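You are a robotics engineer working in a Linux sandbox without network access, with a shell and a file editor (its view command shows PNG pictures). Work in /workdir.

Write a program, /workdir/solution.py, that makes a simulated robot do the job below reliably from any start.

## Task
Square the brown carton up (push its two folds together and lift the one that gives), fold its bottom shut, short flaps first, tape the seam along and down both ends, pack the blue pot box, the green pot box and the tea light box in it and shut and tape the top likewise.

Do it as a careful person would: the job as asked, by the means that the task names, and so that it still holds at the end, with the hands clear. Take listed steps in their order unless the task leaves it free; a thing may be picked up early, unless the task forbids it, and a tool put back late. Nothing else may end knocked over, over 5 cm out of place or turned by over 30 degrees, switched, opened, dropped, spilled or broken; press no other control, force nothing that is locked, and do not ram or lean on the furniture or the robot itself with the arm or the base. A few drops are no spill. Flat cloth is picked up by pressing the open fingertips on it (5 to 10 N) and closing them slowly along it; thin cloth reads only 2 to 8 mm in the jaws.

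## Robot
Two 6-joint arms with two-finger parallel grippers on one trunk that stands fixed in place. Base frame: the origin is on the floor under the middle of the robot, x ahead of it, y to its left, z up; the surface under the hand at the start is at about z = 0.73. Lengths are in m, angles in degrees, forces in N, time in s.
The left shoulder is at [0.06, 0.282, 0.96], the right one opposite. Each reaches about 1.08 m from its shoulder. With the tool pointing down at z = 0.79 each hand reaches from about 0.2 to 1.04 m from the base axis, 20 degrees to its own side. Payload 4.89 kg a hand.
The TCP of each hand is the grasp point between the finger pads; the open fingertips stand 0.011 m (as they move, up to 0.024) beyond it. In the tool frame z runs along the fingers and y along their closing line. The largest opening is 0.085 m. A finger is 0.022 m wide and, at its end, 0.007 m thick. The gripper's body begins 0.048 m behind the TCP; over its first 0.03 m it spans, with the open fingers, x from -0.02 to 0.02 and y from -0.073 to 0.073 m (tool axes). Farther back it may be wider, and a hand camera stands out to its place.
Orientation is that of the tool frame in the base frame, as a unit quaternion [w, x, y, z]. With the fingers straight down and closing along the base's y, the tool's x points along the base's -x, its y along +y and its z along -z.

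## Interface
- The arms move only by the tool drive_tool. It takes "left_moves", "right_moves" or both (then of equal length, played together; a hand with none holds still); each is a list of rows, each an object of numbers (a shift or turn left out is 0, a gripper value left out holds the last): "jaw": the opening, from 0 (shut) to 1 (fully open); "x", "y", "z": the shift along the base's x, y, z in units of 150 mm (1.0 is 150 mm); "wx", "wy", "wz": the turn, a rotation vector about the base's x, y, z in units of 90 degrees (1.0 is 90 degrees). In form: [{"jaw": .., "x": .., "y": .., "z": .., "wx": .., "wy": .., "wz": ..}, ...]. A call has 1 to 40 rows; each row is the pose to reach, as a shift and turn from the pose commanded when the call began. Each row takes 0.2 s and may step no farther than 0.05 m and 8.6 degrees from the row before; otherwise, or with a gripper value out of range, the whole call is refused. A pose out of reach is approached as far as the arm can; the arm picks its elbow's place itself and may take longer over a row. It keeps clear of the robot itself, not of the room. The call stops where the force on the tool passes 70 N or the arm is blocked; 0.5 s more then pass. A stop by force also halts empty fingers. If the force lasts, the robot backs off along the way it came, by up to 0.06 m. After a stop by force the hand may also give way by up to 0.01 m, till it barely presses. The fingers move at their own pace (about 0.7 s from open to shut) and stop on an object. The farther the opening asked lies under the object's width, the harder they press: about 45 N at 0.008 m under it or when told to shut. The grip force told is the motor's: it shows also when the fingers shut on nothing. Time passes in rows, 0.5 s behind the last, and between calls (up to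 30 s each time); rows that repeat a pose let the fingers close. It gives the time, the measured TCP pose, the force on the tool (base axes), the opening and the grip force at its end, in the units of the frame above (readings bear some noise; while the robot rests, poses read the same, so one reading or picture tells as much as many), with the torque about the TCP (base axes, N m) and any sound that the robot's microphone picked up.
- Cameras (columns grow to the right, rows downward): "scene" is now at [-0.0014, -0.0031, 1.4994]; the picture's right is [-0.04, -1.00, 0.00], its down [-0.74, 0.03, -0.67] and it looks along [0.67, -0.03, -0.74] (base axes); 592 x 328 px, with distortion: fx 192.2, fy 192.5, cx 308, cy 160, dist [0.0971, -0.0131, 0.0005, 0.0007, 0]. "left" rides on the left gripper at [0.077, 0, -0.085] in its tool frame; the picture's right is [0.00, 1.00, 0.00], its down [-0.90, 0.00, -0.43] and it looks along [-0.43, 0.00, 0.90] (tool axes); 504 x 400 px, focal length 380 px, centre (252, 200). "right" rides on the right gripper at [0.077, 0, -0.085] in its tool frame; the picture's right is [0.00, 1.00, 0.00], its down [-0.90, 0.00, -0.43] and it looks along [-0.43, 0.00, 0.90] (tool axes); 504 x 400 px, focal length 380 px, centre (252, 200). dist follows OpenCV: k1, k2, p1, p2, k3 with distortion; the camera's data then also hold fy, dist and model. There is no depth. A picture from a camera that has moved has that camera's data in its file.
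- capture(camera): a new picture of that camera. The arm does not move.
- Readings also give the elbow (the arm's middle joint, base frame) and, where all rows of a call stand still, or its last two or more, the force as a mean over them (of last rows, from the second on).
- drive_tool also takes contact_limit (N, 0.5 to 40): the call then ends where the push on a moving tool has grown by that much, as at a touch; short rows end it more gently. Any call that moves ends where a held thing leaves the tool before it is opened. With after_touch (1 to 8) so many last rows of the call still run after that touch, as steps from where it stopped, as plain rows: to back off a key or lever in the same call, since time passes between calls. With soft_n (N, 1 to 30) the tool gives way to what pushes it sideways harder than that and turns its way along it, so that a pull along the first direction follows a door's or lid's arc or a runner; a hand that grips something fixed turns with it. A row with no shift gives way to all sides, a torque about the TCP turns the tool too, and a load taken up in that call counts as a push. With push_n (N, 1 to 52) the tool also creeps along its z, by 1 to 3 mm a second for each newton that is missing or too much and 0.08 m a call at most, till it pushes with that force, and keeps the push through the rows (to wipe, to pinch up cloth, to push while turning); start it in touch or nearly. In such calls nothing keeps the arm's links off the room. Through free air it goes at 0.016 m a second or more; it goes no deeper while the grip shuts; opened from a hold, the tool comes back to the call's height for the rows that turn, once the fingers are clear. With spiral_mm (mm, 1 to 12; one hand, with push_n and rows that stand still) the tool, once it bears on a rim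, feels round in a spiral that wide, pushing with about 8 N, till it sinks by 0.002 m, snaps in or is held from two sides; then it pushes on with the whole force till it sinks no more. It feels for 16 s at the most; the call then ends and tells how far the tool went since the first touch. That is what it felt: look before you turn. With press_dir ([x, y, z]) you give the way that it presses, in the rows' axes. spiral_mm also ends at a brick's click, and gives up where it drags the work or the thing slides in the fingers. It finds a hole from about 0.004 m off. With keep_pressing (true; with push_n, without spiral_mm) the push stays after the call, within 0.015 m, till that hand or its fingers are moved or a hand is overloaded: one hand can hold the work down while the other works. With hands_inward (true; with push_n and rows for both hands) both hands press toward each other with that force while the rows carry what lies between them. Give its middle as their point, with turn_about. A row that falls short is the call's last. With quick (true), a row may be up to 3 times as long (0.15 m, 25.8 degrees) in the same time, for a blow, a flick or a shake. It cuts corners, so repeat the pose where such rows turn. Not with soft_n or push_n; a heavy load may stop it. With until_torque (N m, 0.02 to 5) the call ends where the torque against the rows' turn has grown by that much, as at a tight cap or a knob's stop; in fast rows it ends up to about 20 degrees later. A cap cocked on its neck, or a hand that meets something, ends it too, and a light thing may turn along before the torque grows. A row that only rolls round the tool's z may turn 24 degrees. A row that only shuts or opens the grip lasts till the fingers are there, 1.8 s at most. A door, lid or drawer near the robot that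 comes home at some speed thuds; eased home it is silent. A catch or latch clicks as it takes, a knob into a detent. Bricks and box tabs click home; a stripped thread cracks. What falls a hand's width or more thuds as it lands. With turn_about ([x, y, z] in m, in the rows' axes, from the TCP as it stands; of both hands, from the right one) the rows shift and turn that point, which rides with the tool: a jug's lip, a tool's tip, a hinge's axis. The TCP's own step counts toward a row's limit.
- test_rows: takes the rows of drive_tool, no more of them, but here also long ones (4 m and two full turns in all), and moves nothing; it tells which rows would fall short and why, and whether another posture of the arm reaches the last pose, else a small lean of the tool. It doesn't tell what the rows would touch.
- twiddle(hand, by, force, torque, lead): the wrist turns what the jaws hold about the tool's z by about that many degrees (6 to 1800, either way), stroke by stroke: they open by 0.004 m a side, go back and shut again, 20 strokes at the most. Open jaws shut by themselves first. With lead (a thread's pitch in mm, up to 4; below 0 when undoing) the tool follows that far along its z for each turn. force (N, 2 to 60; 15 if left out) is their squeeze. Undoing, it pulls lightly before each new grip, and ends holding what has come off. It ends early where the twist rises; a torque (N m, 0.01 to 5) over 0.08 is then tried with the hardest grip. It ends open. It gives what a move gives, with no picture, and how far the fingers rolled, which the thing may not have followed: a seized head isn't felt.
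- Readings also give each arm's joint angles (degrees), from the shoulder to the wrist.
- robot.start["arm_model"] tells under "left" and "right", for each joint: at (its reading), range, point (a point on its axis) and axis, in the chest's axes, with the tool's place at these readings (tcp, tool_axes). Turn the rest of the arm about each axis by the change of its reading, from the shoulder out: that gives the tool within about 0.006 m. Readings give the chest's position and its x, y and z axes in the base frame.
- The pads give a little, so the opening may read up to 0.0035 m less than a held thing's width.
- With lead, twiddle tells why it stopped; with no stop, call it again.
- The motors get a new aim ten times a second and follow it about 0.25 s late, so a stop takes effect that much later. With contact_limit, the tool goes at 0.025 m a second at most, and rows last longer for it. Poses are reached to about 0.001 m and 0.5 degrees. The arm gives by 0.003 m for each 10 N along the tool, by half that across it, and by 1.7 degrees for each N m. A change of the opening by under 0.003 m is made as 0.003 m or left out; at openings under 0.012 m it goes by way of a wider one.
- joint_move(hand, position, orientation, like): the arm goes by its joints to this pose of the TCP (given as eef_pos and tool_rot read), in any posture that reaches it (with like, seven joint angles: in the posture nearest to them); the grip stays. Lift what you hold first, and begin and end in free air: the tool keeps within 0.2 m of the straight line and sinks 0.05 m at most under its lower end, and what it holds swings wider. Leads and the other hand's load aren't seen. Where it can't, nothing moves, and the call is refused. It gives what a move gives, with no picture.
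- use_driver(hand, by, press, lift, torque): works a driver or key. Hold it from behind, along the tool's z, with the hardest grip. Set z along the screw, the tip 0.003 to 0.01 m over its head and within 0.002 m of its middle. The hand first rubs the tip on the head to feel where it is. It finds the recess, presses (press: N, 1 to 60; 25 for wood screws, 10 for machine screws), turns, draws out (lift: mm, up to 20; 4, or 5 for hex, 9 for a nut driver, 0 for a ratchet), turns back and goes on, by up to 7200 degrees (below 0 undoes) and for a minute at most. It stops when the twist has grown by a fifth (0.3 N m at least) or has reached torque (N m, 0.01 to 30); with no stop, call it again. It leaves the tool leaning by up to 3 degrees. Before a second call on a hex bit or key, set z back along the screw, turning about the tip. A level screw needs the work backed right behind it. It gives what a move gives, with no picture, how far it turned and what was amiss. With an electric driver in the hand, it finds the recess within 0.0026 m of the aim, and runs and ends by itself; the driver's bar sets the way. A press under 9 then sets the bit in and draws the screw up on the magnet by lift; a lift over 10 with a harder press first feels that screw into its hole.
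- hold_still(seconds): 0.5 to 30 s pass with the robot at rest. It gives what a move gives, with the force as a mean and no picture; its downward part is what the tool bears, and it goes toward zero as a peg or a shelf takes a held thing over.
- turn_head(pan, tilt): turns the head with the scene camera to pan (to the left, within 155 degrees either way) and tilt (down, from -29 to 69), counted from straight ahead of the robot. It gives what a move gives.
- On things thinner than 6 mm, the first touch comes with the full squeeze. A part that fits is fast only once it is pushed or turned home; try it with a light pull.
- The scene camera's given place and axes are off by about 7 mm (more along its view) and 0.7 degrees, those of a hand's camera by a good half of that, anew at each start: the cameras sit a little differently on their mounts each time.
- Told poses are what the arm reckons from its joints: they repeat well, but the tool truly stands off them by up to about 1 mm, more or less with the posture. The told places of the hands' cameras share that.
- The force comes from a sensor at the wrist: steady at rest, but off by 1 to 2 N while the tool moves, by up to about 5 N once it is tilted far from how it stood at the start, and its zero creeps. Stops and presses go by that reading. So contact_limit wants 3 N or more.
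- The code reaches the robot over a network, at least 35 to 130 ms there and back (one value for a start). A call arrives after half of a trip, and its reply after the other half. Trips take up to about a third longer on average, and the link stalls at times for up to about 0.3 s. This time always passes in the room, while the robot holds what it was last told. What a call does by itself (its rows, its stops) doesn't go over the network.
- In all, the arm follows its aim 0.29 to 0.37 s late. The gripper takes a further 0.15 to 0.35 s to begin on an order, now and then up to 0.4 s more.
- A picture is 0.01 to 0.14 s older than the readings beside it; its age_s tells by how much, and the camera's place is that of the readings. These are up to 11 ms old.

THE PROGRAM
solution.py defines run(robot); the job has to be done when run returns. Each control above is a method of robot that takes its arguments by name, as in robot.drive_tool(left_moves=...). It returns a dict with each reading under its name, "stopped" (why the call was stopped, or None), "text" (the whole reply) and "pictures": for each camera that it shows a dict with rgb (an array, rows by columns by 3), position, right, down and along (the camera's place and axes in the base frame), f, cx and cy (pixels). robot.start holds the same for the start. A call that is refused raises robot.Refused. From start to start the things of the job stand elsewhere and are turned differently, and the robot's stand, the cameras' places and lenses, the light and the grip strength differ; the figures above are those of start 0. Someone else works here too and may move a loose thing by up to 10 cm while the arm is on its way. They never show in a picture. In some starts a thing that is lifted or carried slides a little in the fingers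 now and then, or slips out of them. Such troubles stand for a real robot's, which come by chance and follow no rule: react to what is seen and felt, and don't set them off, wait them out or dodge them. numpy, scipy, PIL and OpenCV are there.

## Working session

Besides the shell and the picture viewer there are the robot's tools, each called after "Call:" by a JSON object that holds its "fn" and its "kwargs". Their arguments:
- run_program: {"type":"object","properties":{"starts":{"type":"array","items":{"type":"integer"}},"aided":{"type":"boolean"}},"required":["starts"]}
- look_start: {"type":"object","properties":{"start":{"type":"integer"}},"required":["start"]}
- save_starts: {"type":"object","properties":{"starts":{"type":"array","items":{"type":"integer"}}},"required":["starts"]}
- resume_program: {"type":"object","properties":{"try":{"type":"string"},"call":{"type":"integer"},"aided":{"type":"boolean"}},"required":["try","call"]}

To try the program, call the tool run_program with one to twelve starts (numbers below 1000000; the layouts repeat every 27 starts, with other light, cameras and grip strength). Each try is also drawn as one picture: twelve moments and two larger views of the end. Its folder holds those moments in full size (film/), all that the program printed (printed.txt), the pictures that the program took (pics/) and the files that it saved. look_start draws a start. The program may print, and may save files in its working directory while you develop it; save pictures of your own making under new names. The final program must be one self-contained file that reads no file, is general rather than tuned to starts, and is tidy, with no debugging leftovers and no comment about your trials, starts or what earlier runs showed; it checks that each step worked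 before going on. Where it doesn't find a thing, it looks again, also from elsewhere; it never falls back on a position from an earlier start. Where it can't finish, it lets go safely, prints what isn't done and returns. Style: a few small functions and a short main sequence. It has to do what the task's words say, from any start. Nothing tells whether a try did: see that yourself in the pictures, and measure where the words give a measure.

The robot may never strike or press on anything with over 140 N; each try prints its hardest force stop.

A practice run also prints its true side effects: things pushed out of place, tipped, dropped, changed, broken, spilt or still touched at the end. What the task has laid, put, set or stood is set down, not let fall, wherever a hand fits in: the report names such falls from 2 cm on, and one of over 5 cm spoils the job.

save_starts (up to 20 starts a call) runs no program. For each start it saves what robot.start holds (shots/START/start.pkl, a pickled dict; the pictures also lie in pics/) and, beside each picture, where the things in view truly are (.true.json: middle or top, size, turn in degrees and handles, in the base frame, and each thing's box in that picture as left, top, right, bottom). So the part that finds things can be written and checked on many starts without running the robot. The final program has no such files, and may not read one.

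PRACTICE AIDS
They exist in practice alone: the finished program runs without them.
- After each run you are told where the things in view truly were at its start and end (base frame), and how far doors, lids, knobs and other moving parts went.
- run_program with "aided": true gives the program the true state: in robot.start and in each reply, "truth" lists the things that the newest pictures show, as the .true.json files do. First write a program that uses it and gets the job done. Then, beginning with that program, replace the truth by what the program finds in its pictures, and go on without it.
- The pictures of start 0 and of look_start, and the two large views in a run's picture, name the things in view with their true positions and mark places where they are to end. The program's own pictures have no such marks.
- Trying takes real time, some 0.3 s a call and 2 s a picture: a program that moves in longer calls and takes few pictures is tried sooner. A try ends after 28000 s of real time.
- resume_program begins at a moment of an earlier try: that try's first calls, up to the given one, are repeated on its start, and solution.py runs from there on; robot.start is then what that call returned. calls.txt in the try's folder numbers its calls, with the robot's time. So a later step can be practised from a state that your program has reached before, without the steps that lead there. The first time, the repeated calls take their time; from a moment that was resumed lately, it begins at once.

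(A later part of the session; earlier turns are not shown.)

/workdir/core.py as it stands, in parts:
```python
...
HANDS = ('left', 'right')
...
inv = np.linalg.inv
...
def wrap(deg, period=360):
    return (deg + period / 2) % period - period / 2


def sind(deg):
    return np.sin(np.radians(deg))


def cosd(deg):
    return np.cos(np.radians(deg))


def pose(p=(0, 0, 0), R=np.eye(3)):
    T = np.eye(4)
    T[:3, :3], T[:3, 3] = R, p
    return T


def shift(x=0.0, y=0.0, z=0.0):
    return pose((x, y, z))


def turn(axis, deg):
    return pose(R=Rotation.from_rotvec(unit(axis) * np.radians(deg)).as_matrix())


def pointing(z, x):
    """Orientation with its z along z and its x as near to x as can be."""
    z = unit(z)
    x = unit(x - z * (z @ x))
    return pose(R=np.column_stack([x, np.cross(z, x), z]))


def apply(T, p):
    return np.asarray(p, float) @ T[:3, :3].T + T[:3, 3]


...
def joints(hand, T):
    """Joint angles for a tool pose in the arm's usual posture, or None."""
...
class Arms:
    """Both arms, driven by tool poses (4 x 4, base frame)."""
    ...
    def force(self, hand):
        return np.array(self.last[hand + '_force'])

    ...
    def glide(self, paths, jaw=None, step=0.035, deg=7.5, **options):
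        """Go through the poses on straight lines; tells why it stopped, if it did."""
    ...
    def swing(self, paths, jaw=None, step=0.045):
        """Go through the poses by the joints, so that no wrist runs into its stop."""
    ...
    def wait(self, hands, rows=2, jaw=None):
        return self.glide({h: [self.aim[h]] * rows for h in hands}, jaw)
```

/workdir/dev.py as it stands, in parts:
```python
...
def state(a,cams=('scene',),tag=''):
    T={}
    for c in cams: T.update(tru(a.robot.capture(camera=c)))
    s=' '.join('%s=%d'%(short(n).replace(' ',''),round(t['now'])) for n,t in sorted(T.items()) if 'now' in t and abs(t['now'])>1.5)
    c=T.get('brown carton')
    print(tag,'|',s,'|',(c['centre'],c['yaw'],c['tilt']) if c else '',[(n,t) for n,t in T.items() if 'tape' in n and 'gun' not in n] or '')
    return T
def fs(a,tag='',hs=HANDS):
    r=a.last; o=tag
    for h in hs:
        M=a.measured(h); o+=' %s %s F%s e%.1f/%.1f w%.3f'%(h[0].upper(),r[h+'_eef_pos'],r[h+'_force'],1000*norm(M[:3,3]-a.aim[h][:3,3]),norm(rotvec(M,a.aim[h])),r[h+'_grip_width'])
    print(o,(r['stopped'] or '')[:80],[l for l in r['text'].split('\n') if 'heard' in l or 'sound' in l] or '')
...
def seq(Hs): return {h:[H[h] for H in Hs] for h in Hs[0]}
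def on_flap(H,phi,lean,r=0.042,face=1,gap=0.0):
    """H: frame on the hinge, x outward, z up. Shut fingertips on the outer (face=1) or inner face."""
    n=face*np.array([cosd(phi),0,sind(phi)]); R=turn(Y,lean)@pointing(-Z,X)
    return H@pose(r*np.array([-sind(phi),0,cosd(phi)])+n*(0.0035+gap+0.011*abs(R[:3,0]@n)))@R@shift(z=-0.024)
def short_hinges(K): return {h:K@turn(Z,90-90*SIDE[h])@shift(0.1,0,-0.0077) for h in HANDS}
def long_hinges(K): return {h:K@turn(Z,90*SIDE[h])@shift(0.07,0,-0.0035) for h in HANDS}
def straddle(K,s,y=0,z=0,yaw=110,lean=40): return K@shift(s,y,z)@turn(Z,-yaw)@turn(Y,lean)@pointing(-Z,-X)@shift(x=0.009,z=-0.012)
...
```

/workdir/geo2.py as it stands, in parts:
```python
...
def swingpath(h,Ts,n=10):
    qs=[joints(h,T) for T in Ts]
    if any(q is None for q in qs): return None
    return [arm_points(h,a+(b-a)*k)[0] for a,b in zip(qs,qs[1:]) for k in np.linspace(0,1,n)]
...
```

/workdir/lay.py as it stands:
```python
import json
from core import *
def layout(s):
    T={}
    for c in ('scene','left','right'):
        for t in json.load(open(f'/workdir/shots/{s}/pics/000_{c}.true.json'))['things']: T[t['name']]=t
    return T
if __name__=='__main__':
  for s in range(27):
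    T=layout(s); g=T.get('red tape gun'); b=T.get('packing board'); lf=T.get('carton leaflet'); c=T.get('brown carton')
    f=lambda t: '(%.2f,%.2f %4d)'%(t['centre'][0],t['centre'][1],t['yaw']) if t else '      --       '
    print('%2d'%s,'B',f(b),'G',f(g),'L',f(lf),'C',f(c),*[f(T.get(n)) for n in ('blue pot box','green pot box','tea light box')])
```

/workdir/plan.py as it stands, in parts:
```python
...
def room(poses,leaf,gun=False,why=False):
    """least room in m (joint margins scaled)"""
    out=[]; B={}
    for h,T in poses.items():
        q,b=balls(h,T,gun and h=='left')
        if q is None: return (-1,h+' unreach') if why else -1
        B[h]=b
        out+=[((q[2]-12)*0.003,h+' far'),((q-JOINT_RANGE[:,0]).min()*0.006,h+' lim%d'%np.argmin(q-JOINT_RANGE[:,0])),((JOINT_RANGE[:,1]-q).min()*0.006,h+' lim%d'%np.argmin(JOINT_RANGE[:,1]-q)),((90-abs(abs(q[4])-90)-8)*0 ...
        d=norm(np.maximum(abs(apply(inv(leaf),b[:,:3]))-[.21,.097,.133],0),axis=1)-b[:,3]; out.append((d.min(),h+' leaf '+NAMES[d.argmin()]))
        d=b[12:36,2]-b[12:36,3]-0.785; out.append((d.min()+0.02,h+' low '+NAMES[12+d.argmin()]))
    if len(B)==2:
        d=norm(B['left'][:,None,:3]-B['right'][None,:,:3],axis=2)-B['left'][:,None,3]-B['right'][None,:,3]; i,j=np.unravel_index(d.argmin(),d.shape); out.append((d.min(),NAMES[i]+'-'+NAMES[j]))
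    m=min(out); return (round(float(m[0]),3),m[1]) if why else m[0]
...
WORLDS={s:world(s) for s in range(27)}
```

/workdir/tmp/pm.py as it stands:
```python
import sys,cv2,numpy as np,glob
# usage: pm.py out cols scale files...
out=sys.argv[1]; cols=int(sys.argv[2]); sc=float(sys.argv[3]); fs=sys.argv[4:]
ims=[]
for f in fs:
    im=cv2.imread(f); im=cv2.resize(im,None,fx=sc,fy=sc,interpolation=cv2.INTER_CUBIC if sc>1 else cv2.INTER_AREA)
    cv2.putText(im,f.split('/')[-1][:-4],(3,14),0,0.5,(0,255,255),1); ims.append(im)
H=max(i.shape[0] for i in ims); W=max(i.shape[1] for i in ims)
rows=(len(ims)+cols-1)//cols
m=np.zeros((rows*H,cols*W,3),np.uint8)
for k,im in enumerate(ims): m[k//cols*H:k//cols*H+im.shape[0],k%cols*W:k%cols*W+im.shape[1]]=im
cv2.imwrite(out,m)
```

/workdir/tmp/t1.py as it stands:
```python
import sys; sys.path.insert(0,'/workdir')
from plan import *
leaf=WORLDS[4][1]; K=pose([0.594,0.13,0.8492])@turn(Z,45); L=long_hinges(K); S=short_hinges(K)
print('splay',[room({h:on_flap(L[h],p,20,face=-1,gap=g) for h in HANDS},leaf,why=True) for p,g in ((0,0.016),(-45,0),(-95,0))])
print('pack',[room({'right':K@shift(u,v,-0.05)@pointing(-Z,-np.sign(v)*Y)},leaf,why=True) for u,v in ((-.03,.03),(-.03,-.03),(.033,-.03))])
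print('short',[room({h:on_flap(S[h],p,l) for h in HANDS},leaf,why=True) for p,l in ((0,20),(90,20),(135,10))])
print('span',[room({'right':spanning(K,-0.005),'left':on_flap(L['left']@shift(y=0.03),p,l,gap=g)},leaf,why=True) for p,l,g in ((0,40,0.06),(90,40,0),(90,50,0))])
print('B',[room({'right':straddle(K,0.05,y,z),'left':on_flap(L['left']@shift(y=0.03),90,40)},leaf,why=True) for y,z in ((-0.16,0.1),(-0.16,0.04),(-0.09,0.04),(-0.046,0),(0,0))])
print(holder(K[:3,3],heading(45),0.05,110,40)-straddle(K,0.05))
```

```bash
cd /workdir; python3 - <<'E'
s=open('plan.py').read()
s=s.replace("abs(apply(inv(leaf),b[:,:3]))-[.21,.097,.133]","abs(apply(inv(leaf@shift(y=-0.03)@turn(X,-26.8)@shift(y=0.04)),b[:,:3]))-[.21,.045,.15]")
open('plan.py','w').write(s)
E
python3 tmp/t1.py | head -5
cat > solution.py <<'E'
import sys; sys.path.insert(0,'/workdir')
from dev import *
def run(robot):
    a=Arms(robot); K=pose([0.594,0.13,0.8492])@turn(Z,45); L=long_hinges(K)
    P=lambda p,g=0,up=0: {h:shift(z=up)@on_flap(L[h],p,20,face=-1,gap=g) for h in HANDS}
    a.swing(seq([P(0,0.016,0.09)]),jaw=0); a.swing(seq([P(0,0.016,0.05)])); a.glide(seq([P(0,0.016)])); fs(a,'in'); state(a)
    for e in (-40,-70,-100):
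        a.glide(seq([P(p) for p in range(e+30,e-1,-10)])); fs(a,'splay %d'%e); state(a)
    a.glide(seq([P(p) for p in range(-90,-19,10)]+[P(-20,0,0.12)])); T=state(a)
    a.swing({'left':[K@shift(0.2,0.25,0.2)@pointing(-Z,Y)]})
    for name,size,u,v,off in (('blue pot box',(0.054,0.042),-0.03,-0.031,0),('green pot box',(0.054,0.042),-0.03,0.031,0),('tea light box',(0.042,0.036),0.033,-0.029,0.029)):
        b={'blue pot box':([0.505,-0.244],-149),'green pot box':([0.302,0.008],87),'tea light box':([0.369,-0.05],59)}[name]
        yaw=b[1]+(180 if abs(wrap(b[1]-180))>90 else 0)
        Pk=pose([*b[0],0.742+size[1]+0.005])@turn(Z,yaw)@shift(x=-off)@pointing(-Z,X)
        a.swing({'right':[pose([*a.aim['right'][:2,3],1.0],a.aim['right'][:3,:3]),shift(z=0.2)@Pk]},jaw=(size[0]+0.02)/0.085); a.swing({'right':[shift(z=0.04)@Pk]}); robot.capture(camera='right')
        a.glide({'right':[Pk]*2},step=0.015); F0=a.force('right'); a.wait(['right'],6,(size[0]-0.003)/0.085); fs(a,'grip',['right']); print(a.last['right_grip_force'])
        a.glide({'right':[shift(z=0.03)@Pk,shift(z=0.21)@Pk]+[shift(z=0.21)@Pk]*3}); print('weight',a.force('right')-F0); state(a,('right',))
        Q=K@shift(u,v,0.7495+size[1]+0.005-0.8492)@pointing(-Z,-np.sign(v)*Y)
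        a.swing({'right':[shift(z=0.2)@Q]}); a.swing({'right':[shift(z=0.18)@Q]*2}); robot.capture(camera='right'); F0=a.force('right')
        for z in (0.13,0.1,0.07,0.04,0.012,0.008,0.005,0.002,0,-0.002,-0.004,-0.006):
            a.glide({'right':[shift(z=z)@Q]*3},step=0.012); d=a.force('right')-F0; print(z,d@K[:3,:3],a.last['stopped'] or '',end=' ')
            if d[2]>4: break
        print(); a.wait(['right'],4,(size[0]+0.007)/0.085); a.glide({'right':[shift(z=0.03)@Q,shift(z=0.2)@Q]},step=0.02); T=state(a,('scene','right'))
        print(name,[(apply(inv(K),T[n]['centre']),T[n]['yaw'],T[n]['tilt']) for n in T if 'box' in n])
E
```

```text
splay [(0.088, 'w3-w3'), (0.15, 'right leaf w1'), (0.111, 'right leaf w1')]
pack [(0.102, 'right low w3'), (0.102, 'right low w3'), (0.102, 'right low w3')]
short [(0.202, 'left low w3'), (0.124, 'w3-w3'), (0.085, 'w3-w3')]
span [(0.076, 'left lim2'), (0.039, 'w3-w3'), (0.053, 'knuckle-w3')]
B [(0.117, 'right far'), (0.065, 'right leaf w1'), (0.082, 'right leaf w1'), (0.082, 'right leaf w1'), (0.063, 'knuckle-cam')]
```

Call:
{"fn": "resume_program", "kwargs": {"try": "runs/028_start4", "call": 199, "aided": true}}

```text
start 4: the program ran to its end; ended at 410 s after 77 calls; force stops 0; side effects: none; picture: runs/029_start4/film.png
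truly, at the start (base frame, m): brown carton middle [0.624, 0.172, 0.744], turned -131.0 degrees; blue pot box middle [0.505, -0.244, 0.763], turned -149.0 degrees; brown carton inside top [0.59, 0.202, 0.815], turned -131.0 degrees; green pot box middle [0.302, 0.008, 0.763], turned 87.0 degrees; tea light box middle [0.371, -0.048, 0.76], turned 59.0 degrees; brown carton right top flap middle [0.575, -0.01, 0.746], turned to -0.0 degrees (shut 90.0, open 0.0); brown carton back top flap middle [0.597, 0.01, 0.753], turned to 0.0 degrees (shut 90.0, open 0.0); brown carton left bottom flap middle [0.581, 0.249, 0.75], turned to 0.0 degrees (shut 90.0, open 0.0); brown carton right wall middle [0.512, 0.044, 0.746], turned to 2.0 degrees (shut 90.0, open 0.0); brown carton front bottom flap middle [0.559, 0.229, 0.744], turned to 0.0 degrees (shut 90.0, open 0.0); brown carton back wall middle [0.532, 0.067, 0.753], turned to 178.0 degrees (shut 90.0, open 0.0); brown carton left wall middle [0.644, 0.195, 0.75], turned to 2.0 degrees (shut 90.0, open 0.0); red tape gun middle [0.843, 0.333, 0.771], turned -50.0 degrees; carton leaflet middle [0.842, -0.158, 0.863], turned -138.0 degrees; brown carton left top flap middle [0.706, 0.141, 0.75], turned to 0.0 degrees (shut 90.0, open 0.0); brown carton back bottom flap middle [0.467, 0.123, 0.753], turned to 0.0 degrees (shut 90.0, open 0.0)
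truly, at the end (base frame, m): brown carton middle [0.646, 0.078, 0.794], turned -135.0 degrees; blue pot box middle [0.601, 0.091, 0.771], turned 137.0 degrees; brown carton inside top [0.596, 0.129, 0.75], turned -135.0 degrees; green pot box middle [0.554, 0.135, 0.771], turned 135.0 degrees; tea light box middle [0.615, 0.151, 0.769], turned -43.0 degrees; brown carton left top flap middle [0.668, 0.201, 0.877], turned to -1.0 degrees (shut 90.0, open 0.0); brown carton front top flap middle [0.665, 0.06, 0.869], turned to -47.0 degrees (shut 90.0, open 0.0); brown carton back top flap middle [0.526, 0.198, 0.869], turned to -47.1 degrees (shut 90.0, open 0.0); brown carton right top flap middle [0.524, 0.057, 0.877], turned to 0.8 degrees (shut 90.0, open 0.0); brown carton left wall middle [0.668, 0.201, 0.794], turned to 89.6 degrees (shut 90.0, open 0.0); brown carton back wall middle [0.545, 0.18, 0.794], turned to 90.4 degrees (shut 90.0, open 0.0); brown carton right wall middle [0.523, 0.057, 0.794], turned to 89.6 degrees (shut 90.0, open 0.0); brown carton left bottom flap middle [0.643, 0.175, 0.748], turned to 91.4 degrees (shut 90.0, open 0.0); brown carton front bottom flap middle [0.621, 0.103, 0.744], turned to 90.5 degrees (shut 90.0, open 0.0); packing board middle [0.631, 0.116, 0.736], turned -135.0 degrees; brown carton back bottom flap middle [0.57, 0.154, 0.744], turned to 90.5 degrees (shut 90.0, open 0.0)
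truly, parts that move: brown carton right top flap turns from 90 (shut) to 0 (open) degrees: -0 at the start, -0 to 1.1 on the way, 0.8 at the end; brown carton back top flap turns from 90 (shut) to 0 (open) degrees: 0 at the start, -95 to 0.7 on the way, -47.1 at the end; brown carton left bottom flap turns from 90 (shut) to 0 (open) degrees: 0 at the start, 0 to 100.3 on the way, 91.4 at the end; brown carton right wall turns from 90 (shut) to 0 (open) degrees: 2 at the start, 2 to 89.6 on the way, 89.6 at the end; brown carton front bottom flap turns from 90 (shut) to 0 (open) degrees: 0 at the start, 0 to 91 on the way, 90.5 at the end; brown carton back wall turns from 90 (shut) to 0 (open) degrees: 178 at the start, 90.4 to 178 on the way, 90.4 at the end; brown carton left wall turns from 90 (shut) to 0 (open) degrees: 2 at the start, 2 to 89.6 on the way, 89.6 at the end; brown carton left top flap turns from 90 (shut) to 0 (open) degrees: 0 at the start, -1 to 1.4 on the way, -1 at the end
0 R [0.68, 0.0447, 0.8692] F[-1.2, 2.9, 4.9] e3.0/0.2 w0.000  
 | backB=91 backT=-95 backW=90 frontB=91 frontT=-95 leftB=99 leftW=90 rightB=98 rightW=90 | ([0.646, 0.078, 0.794], -135.0, 90) 
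 | backB=91 backT=-47 backW=90 frontB=91 frontT=-47 leftB=99 leftW=90 rightB=98 rightW=90 | ([0.646, 0.078, 0.794], -135.0, 90) 
grip R [0.5047, -0.2444, 0.7891] F[0.3, 0.6, 1.3] e0.5/0.1 w0.054  
6.6
weight [-0.6 -0.5 -1.2]
 | backB=91 backT=-47 backW=90 frontB=91 frontT=-47 leftB=99 leftW=90 rightW=90 | ([0.646, 0.078, 0.794], -135.0, 90) 
0.13 [-0.3536  0.2121 -0.7   ]  0.1 [-0.495   0.2121 -0.9   ]  0.07 [-0.2121 -0.3536 -0.3   ]  0.04 [-0.2828 -0.7071 -0.2   ]  0.012 [-0.     -0.4243 -1.1   ]  0.008 [-0.3536 -0.7778  0.8   ]  0.005 [-0.3536 -0.6364  3.1   ]  0.002 [0.6364 1.0607 5.1   ]  
 | backB=91 backT=-47 backW=90 frontB=91 frontT=-47 leftW=90 rightB=95 rightW=90 | ([0.646, 0.078, 0.794], -135.0, 90) 
blue pot box [(array([-0.0198, -0.0325, -0.0752]), 136.0, 17), (array([-0.2927,  0.1202, -0.0862]), 87.0, 0), (array([-0.2864,  0.0318, -0.0892]), 59.0, 0)]
grip R [0.3019, 0.008, 0.7893] F[-0.2, -0.1, 0.6] e0.3/0.3 w0.054  
6.9
weight [-0.6  0.5 -1.3]
 | backB=91 backT=-47 backW=90 frontT=-47 leftB=97 leftW=90 rightW=90 | ([0.646, 0.078, 0.794], -135.0, 90) 
0.13 [ 0.7778  0.0707 -0.3   ]  0.1 [ 0.2121 -0.495   0.3   ]  0.07 [ 0.8485 -0.2828 -0.6   ]  0.04 [ 0.2828 -0.1414 -0.1   ]  0.012 [ 0.3536 -0.0707 -0.3   ]  0.008 [ 0.7778 -0.6364 -0.5   ]  0.005 [ 1.1314 -0.1414  0.5   ]  0.002 [ 0.3536 -0.3536  3.5   ]  0 [-0.2828 -0.7071  5.2   ]  
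 | backB=91 backT=-47 backW=90 frontB=91 frontT=-47 leftB=97 leftW=90 rightB=92 rightW=90 | ([0.646, 0.078, 0.794], -135.0, 90) 
green pot box [(array([-0.0226, -0.0325, -0.0772]), 137.0, 12), (array([-0.0247,  0.0318, -0.0762]), 136.0, 13), (array([-0.2864,  0.0318, -0.0892]), 59.0, 0)]
grip R [0.3836, -0.0243, 0.7832] F[0.1, -0.2, 0.8] e0.9/0.4 w0.042  
6.2
weight [-0.5  0.5 -1.2]
 | backT=-47 backW=90 frontT=-47 leftB=97 leftW=90 rightW=90 | ([0.646, 0.078, 0.794], -135.0, 90) 
0.13 [-0.5657  0.4243 -0.6   ]  0.1 [-0.2828  0.2828 -0.7   ]  0.07 [-0.3536  0.2121 -0.5   ]  0.04 [-0.3536  0.495  -0.1   ]  0.012 [ 1.2021  0.2121 12.    ]  
 | backB=90 backT=-47 backW=90 frontB=90 frontT=-47 leftB=91 leftW=90 rightB=91 rightW=90 | ([0.646, 0.078, 0.794], -135.0, 90) 
tea light box [(array([-0.0226, -0.0325, -0.0782]), 137.0, 9), (array([-0.0247,  0.0318, -0.0782]), 135.0, 10), (array([ 0.0297, -0.    , -0.0802]), -43.0, 8)]
```

```bash
cd /workdir; tail -4 runs/029_start4/calls.txt; head -5 runs/029_start4/printed.txt; python3 tmp/pm.py tmp/m.png 4 0.9 $(ls runs/029_start4/pics/*right.png)
```

```text
273 406.8 s drive_tool
274 409.5 s drive_tool
275 409.6 s capture
276 409.6 s capture
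in L [0.5602, 0.1636, 0.9102] F[0.6, -0.3, 0.7] e0.7/0.2 w0.000 R [0.6282, 0.0958, 0.9105] F[0.4, 0.8, 0.2] e0.2/0.4 w0.000  
 | backB=91 backW=90 frontB=91 leftB=99 leftW=90 rightB=98 rightW=90 | ([0.645, 0.079, 0.794], -135.0, 90) 
splay -40 L [0.5286, 0.195, 0.9097] F[6.1, -6.2, 1.4] e2.4/0.9 w0.000 R [0.6594, 0.0656, 0.9092] F[-6.6, 6.7, -0.1] e2.9/0.7 w0.000  
 | backB=91 backT=-34 backW=90 frontB=91 frontT=-30 leftB=99 leftW=90 rightB=98 rightW=90 | ([0.646, 0.079, 0.794], -135.0, 90) 
splay -70 L [0.514, 0.2099, 0.8948] F[4.1, -3.6, 4.3] e2.5/0.7 w0.000 R [0.6741, 0.0508, 0.8949] F[-4.5, 4.9, 4.4] e2.8/0.4 w0.000  
```

View /workdir/tmp/m.png

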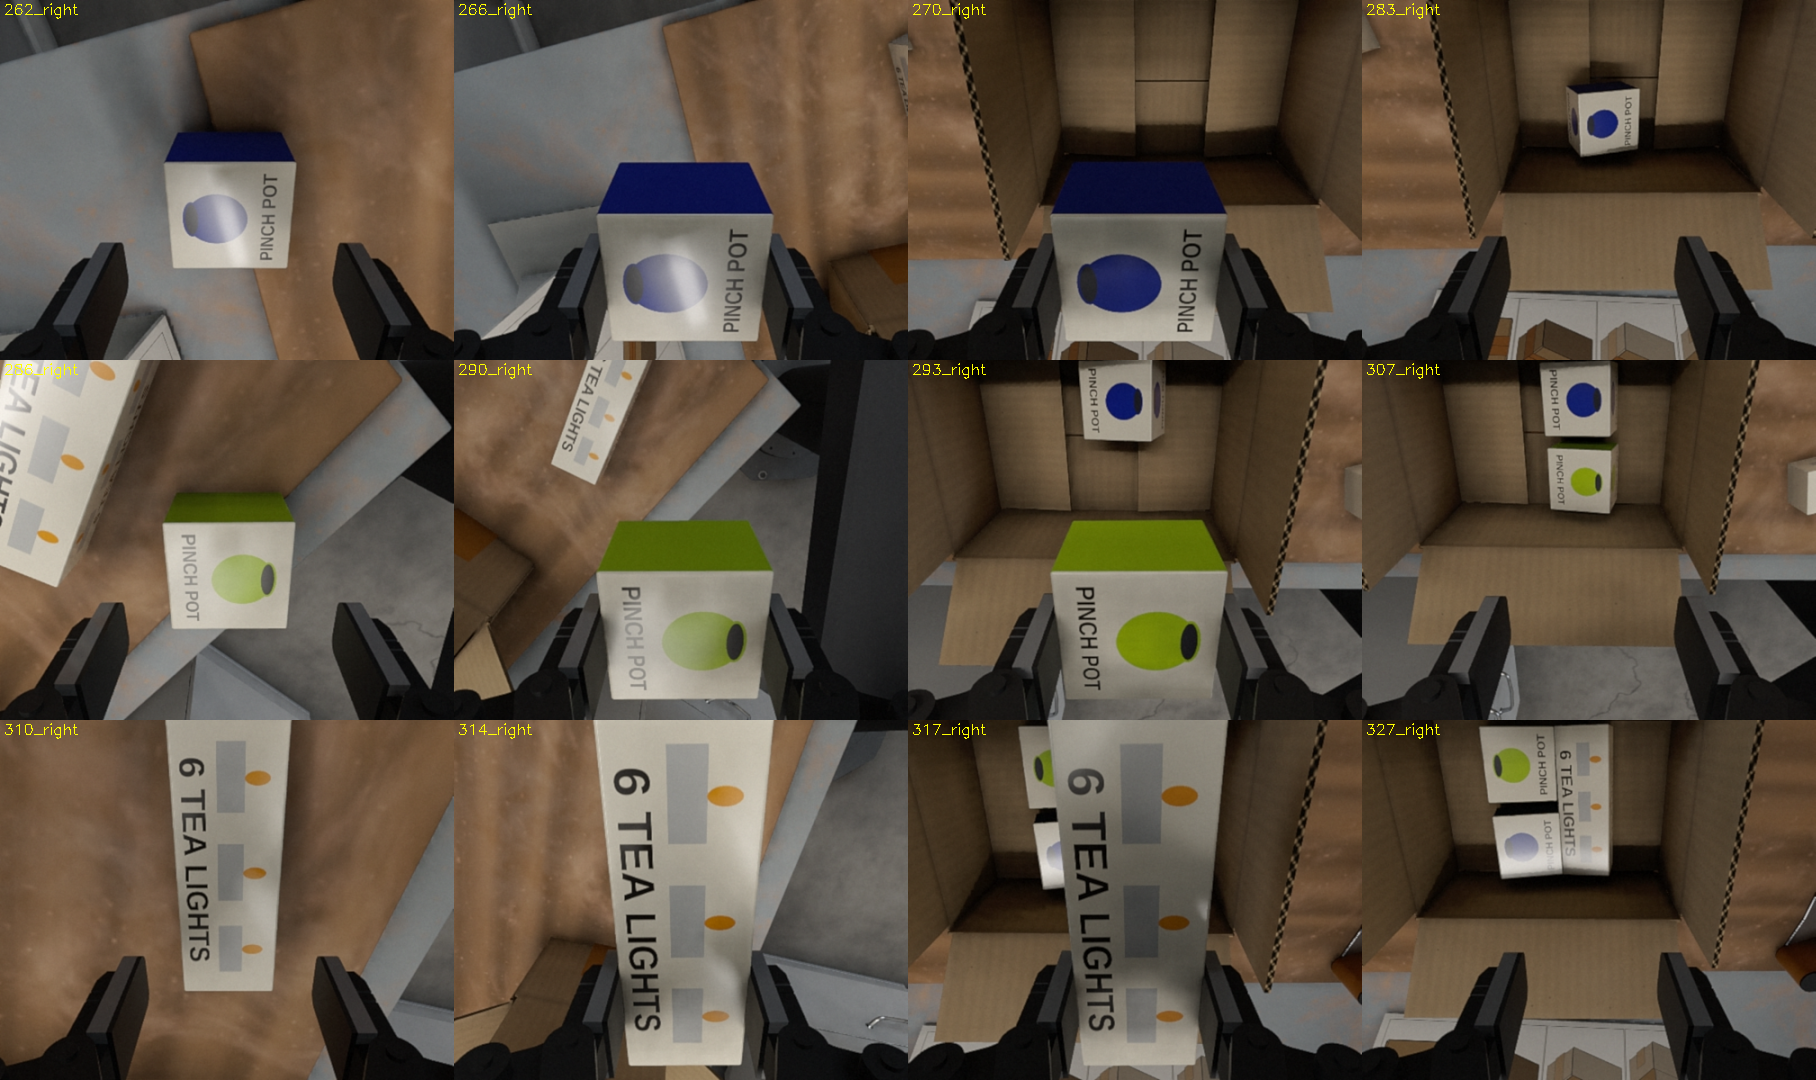

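```bash
cd /workdir
cat >> dev.py <<'E'
def finger(H,phi,lean,r=0.042,gap=0.0,face=1,spread=False,yaw=0,camera=1):
    R=turn(Z,yaw)@turn(Y,lean)@pointing(-Z,camera*X); n=face*np.array([cosd(phi),0,sind(phi)])
    off=0.0035*(face>0)+gap+abs(n@R[:3,:2])@[0.011,0.0495 if spread else 0.007]
    return H@pose(r*np.array([-sind(phi),0,cosd(phi)])+n*off)@R@shift(z=-0.011 if spread else -0.024)
def holding(H,s,phi=90,r=0.07,gap=0.0): return finger(H@shift(y=s),phi,40,r,gap,spread=True,yaw=-20,camera=-1)
E
cat > solution.py <<'E'
import sys; sys.path.insert(0,'/workdir')
from dev import *
def run(robot):
    a=Arms(robot); K=pose([0.5955,0.129,0.8492])@turn(Z,45); L=long_hinges(K); S=short_hinges(K); A,B=L['left']@shift(y=0.03),L['right']
    P=lambda p,g=0,up=0: {h:shift(z=up)@finger(S[h],p,np.interp(p,[90,130],[20,10]),0.045,g) for h in HANDS}
    a.swing(seq([P(0,0.025,0.12)]),jaw=0); a.swing(seq([P(0,0.025)])); a.glide(seq([P(p) for p in range(0,134,7)])); fs(a,'short'); state(a)
    a.glide(seq([P(p) for p in range(120,29,-15)]+[P(30,0.01,0.08)])); state(a)
    span=lambda g: finger(B,90,-15,0.03,g,spread=True)
    a.swing({'right':[span(0.11)],'left':[shift(z=0.1)@finger(A,0,40,gap=0.07)]},jaw={'right':1}); a.swing({'right':[span(0.05)],'left':[finger(A,0,40,gap=0.07)]}); state(a,('scene','right'))
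    for g in (0.02,0.01,0,-0.008): a.glide({'right':[span(g)]*2},step=0.01); fs(a,'span',['right']); state(a)
    a.glide({'left':[finger(A,0,40)]},step=0.015); fs(a,'A0'); state(a)
    a.glide({'left':[finger(A,p,40) for p in range(10,101,10)]}); fs(a,'A'); state(a)
    a.glide({'right':[span(0.12)]}); state(a)
    a.swing({'right':[shift(z=0.09)@holding(B,0.05,0,0.035,0.07)]}); a.swing({'right':[holding(B,0.05,0,0.035,0.07)]}); fs(a,'B-'); state(a)
    a.glide({'right':[holding(B,0.05,0,0.035)]},step=0.015); fs(a,'B0'); state(a)
    for e in (40,80):
        a.glide({'right':[holding(B,0.05,p,np.interp(p,[0,60],[0.035,0.045])) for p in range(e-30,e+1,10)]}); fs(a,'B%d'%e); state(a)
    a.glide({'right':[holding(B,0.05,90,0.05,0.004),holding(B,0.05,gap=0.004)]},step=0.01); fs(a,'hop'); state(a)
    for k in range(8):
        a.glide({'right':[holding(B,0.05,gap=-0.003*k)]*2}); fs(a,'press',['right'])
        if a.force('right')[2]>15: break
    a.glide({'left':[shift(z=0.02)@finger(A,90,40),shift(z=0.08)@finger(A,0,40,gap=0.03)]}); fs(a,'left off'); state(a,('scene','left','right'))
E
cat > tmp/t1.py <<'E'
import sys; sys.path.insert(0,'/workdir')
from plan import *
from geo2 import swingpath
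leaf=WORLDS[4][1]; K=pose([0.5955,0.129,0.8492])@turn(Z,45); L=long_hinges(K); S=short_hinges(K); A,B=L['left']@shift(y=0.03),L['right']
span=lambda g: finger(B,90,-15,0.03,g,spread=True)
P=lambda p,g=0,up=0: {h:shift(z=up)@finger(S[h],p,np.interp(p,[90,130],[20,10]),0.045,g) for h in HANDS}
p=swingpath('right',[P(30,0.01,0.08)['right'],span(0.11)]); q=swingpath('left',[P(30,0.01,0.08)['left'],shift(z=0.1)@finger(A,0,40,gap=0.07)])
print(min(room(dict(right=r,left=l),leaf,why=True) for r,l in zip(p,q)),min(T[2,3] for T in p+q))
p=swingpath('right',[span(0.12),shift(z=0.09)@holding(B,0.05,0,0.035,0.07),holding(B,0.05,0,0.035,0.07)],20)
print(min(room(dict(right=r,left=finger(A,100,40)),leaf,why=True) for r in p),joints('right',p[0]),joints('right',p[-1]))
print(straddle(K,0.05)-holding(B,0.05))
E
python3 tmp/t1.py
```

```text
(0.104, 'w3-w3') 0.9726721935853075
(0.049, 'right leaf fore') [ 37.6154  39.6438  61.2787 102.895  104.8727 -97.6421] [13.4114 53.31   54.9462 98.6883 50.9731 75.0138]
[[-0.      0.     -0.     -0.0026]
 [ 0.      0.      0.      0.0057]
 [ 0.      0.     -0.     -0.0005]
 [ 0.      0.      0.      0.    ]]
```

```bash
cd /workdir && ls && cat core.py
```

```text
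__pycache__
core.py
dev.py
exp.py
geo.py
geo2.py
kin.py
lay.py
lib0.py
pics
plan.py
runs
shots
solution.py
start0
tmp
import re
import cv2
import numpy as np
from scipy.spatial.transform import Rotation

X, Y, Z = np.eye(3)
HANDS = ('left', 'right')
SIDE = {'left': 1, 'right': -1}
JOINT_RANGE = np.array([[-170, 170], [-95, 112], [2, 164], [-66, 273], [-170, 170], [-175, 175]])
inv = np.linalg.inv
norm = np.linalg.norm


class Trouble(Exception):
    """A step did not work."""


# ---------------------------------------------------------------- geometry

def unit(v):
    return np.asarray(v, float) / norm(v)


def heading(deg):
    return np.array([np.cos(np.radians(deg)), np.sin(np.radians(deg)), 0.0])


def azimuth(v):
    return np.degrees(np.arctan2(v[1], v[0]))


def wrap(deg, period=360):
    return (deg + period / 2) % period - period / 2


def sind(deg):
    return np.sin(np.radians(deg))


def cosd(deg):
    return np.cos(np.radians(deg))


def pose(p=(0, 0, 0), R=np.eye(3)):
    T = np.eye(4)
    T[:3, :3], T[:3, 3] = R, p
    return T


def shift(x=0.0, y=0.0, z=0.0):
    return pose((x, y, z))


def turn(axis, deg):
    return pose(R=Rotation.from_rotvec(unit(axis) * np.radians(deg)).as_matrix())


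def pointing(z, x):
    """Orientation with its z along z and its x as near to x as can be."""
    z = unit(z)
    x = unit(x - z * (z @ x))
    return pose(R=np.column_stack([x, np.cross(z, x), z]))


def apply(T, p):
    return np.asarray(p, float) @ T[:3, :3].T + T[:3, 3]


def rotvec(A, B):
    """The turn from A to B about base axes, in degrees."""
    return np.degrees(Rotation.from_matrix(B[:3, :3] @ A[:3, :3].T).as_rotvec())


def between(A, B, t):
    R = Rotation.from_rotvec(np.radians(rotvec(A, B)) * t).as_matrix() @ A[:3, :3]
    return pose(A[:3, 3] * (1 - t) + B[:3, 3] * t, R)


# ---------------------------------------------------------------- arm model

def arm_points(hand, q):
    """Tool pose and the arm's joints (base, elbow, wrist 1, 2, 3) at joint angles q."""
    s = SIDE[hand]
    out = heading(-s * q[0])
    side = s * np.cross(Z, out)
    base = np.array([0.06, 0.42 * s, 0.96])
    elbow = base + 0.425 * (sind(q[1]) * out + cosd(q[1]) * Z)
    wrist1 = elbow + 0.392 * (sind(q[1] + q[2]) * out + cosd(q[1] + q[2]) * Z)
    pitch = q[1] + q[2] - q[3]
    axis = cosd(pitch) * out - sind(pitch) * Z
    wrist2 = wrist1 - 0.1333 * side
    wrist3 = wrist2 + 0.1 * axis
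    z = sind(q[4]) * s * np.cross(side, axis) - cosd(q[4]) * side
    T = pose(wrist3 + 0.242 * z) @ pointing(z, -axis) @ turn(Z, -s * q[5])
    return T, (base, elbow, wrist1, wrist2, wrist3, side)


def joints(hand, T):
    """Joint angles for a tool pose in the arm's usual posture, or None."""
    s = SIDE[hand]
    z = T[:3, 2]
    d = T[:3, 3] - 0.242 * z - np.array([0.06, 0.42 * s, 0.96])
    if norm(d[:2]) < 0.2:
        return None
    pan = azimuth(d) + s * np.degrees(np.arcsin(0.1333 / norm(d[:2])))
    out = heading(pan)
    left = np.cross(Z, out)
    axis = unit(np.cross(z, left))
    far, high = (d - 0.1 * axis) @ out, (d - 0.1 * axis)[2]
    c = (far ** 2 + high ** 2 - 0.425 ** 2 - 0.392 ** 2) / (2 * 0.425 * 0.392)
    if abs(c) > 1:
        return None
    elbow = np.degrees(np.arccos(c))
    lift = np.degrees(np.arctan2(far, high) - np.arctan2(0.392 * sind(elbow), 0.425 + 0.392 * c))
    pitch = np.degrees(np.arctan2(-axis[2], axis @ out))
    swing = np.degrees(np.arctan2(z @ np.cross(left, axis), -s * z @ left))
    roll = -s * np.degrees(np.arctan2(T[:3, 0] @ np.cross(axis, z), -T[:3, 0] @ axis))
    q = np.array([-s * pan, lift, elbow, wrap(lift + elbow - pitch - 103) + 103, swing, roll])
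    return q if (q > JOINT_RANGE[:, 0]).all() and (q < JOINT_RANGE[:, 1]).all() else None


# ---------------------------------------------------------------- moving

class Arms:
    """Both arms, driven by tool poses (4 x 4, base frame)."""

    def __init__(self, robot):
        self.robot, self.last = robot, robot.start
        self.aim = {h: self.measured(h) for h in HANDS}

    def measured(self, hand):
        w, x, y, z = self.last[hand + '_tool_rot']
        return pose(self.last[hand + '_eef_pos'], Rotation.from_quat([x, y, z, w]).as_matrix())

    def force(self, hand):
        return np.array(self.last[hand + '_force'])

    def width(self, hand):
        return self.last[hand + '_grip_width']

    def _row(self, hand, T, jaw):
        step = np.r_[(T[:3, 3] - self.aim[hand][:3, 3]) / 0.15, rotvec(self.aim[hand], T) / 90]
        row = dict(zip(('x', 'y', 'z', 'wx', 'wy', 'wz'), map(float, step)))
        return row if jaw is None else dict(row, jaw=float(jaw))

    def _spaced(self, paths, step, deg):
        """The paths, from the present aim on, cut into rows that are short enough."""
        rows = {h: [] for h in paths}
        at = {h: self.aim[h] for h in paths}
        for k in range(max(map(len, paths.values()))):
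            to = {h: path[min(k, len(path) - 1)] for h, path in paths.items()}
            n = max(max(norm(to[h][:3, 3] - at[h][:3, 3]) / step, norm(rotvec(at[h], to[h])) / deg) for h in paths)
            n = max(1, int(np.ceil(n - 1e-6)))
            for h in paths:
                rows[h] += [between(at[h], to[h], (i + 1) / n) for i in range(n)]
            at = to
        return rows

    def glide(self, paths, jaw=None, step=0.035, deg=7.5, **options):
        """Go through the poses on straight lines; tells why it stopped, if it did."""
        rows = self._spaced(paths, step, deg)
        jaws = jaw if isinstance(jaw, dict) else dict.fromkeys(paths, jaw)
        while any(rows.values()):
            moves = {h + '_moves': [self._row(h, T, jaws.get(h)) for T in r[:40]] for h, r in rows.items()}
            self.last = self.robot.drive_tool(**moves, **options)
            stop = self.last['stopped']
            if not stop:
                self.aim.update({h: r[:40][-1] for h, r in rows.items()})
                rows = {h: r[40:] for h, r in rows.items()}
                continue
            self.aim = {h: self.measured(h) for h in HANDS}
            at_row = re.search(r'row (\d+)', stop)
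            if 'left the tool' not in stop or not at_row:
                return stop
            rows = self._spaced({h: r[int(at_row.group(1)) - 1:] for h, r in rows.items()}, 0.045, 8)
        return None

    def swing(self, paths, jaw=None, step=0.045):
        """Go through the poses by the joints, so that no wrist runs into its stop."""
        self.aim.update({h: self.measured(h) for h in paths})
        legs = max(map(len, paths.values()))
        qs = {h: [joints(h, T) for T in [self.aim[h]] + path + path[-1:] * (legs - len(path))] for h, path in paths.items()}
        if any(q is None for path in qs.values() for q in path):
            raise Trouble('a pose is out of reach')
        rows = {h: [] for h in paths}
        for k in range(legs):
            ts = np.linspace(0, 1, 41)
            fine = {h: [arm_points(h, q[k] + (q[k + 1] - q[k]) * t)[0] for t in ts] for h, q in qs.items()}
            cost = np.max([[max(norm(A[:3, 3] - B[:3, 3]) / step, norm(rotvec(A, B)) / 8) for A, B in zip(f, f[1:])]
                           for f in fine.values()], axis=0)
            total = np.r_[0, np.cumsum(cost + 1e-6)]
            for t in np.interp(np.linspace(0, total[-1], int(total[-1] * 1.03) + 2)[1:], total, ts):
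                for h, q in qs.items():
                    rows[h].append(arm_points(h, q[k] + (q[k + 1] - q[k]) * t)[0])
        return self.glide(rows, jaw, 0.049, 8.5)

    def wait(self, hands, rows=2, jaw=None):
        return self.glide({h: [self.aim[h]] * rows for h in hands}, jaw)
```

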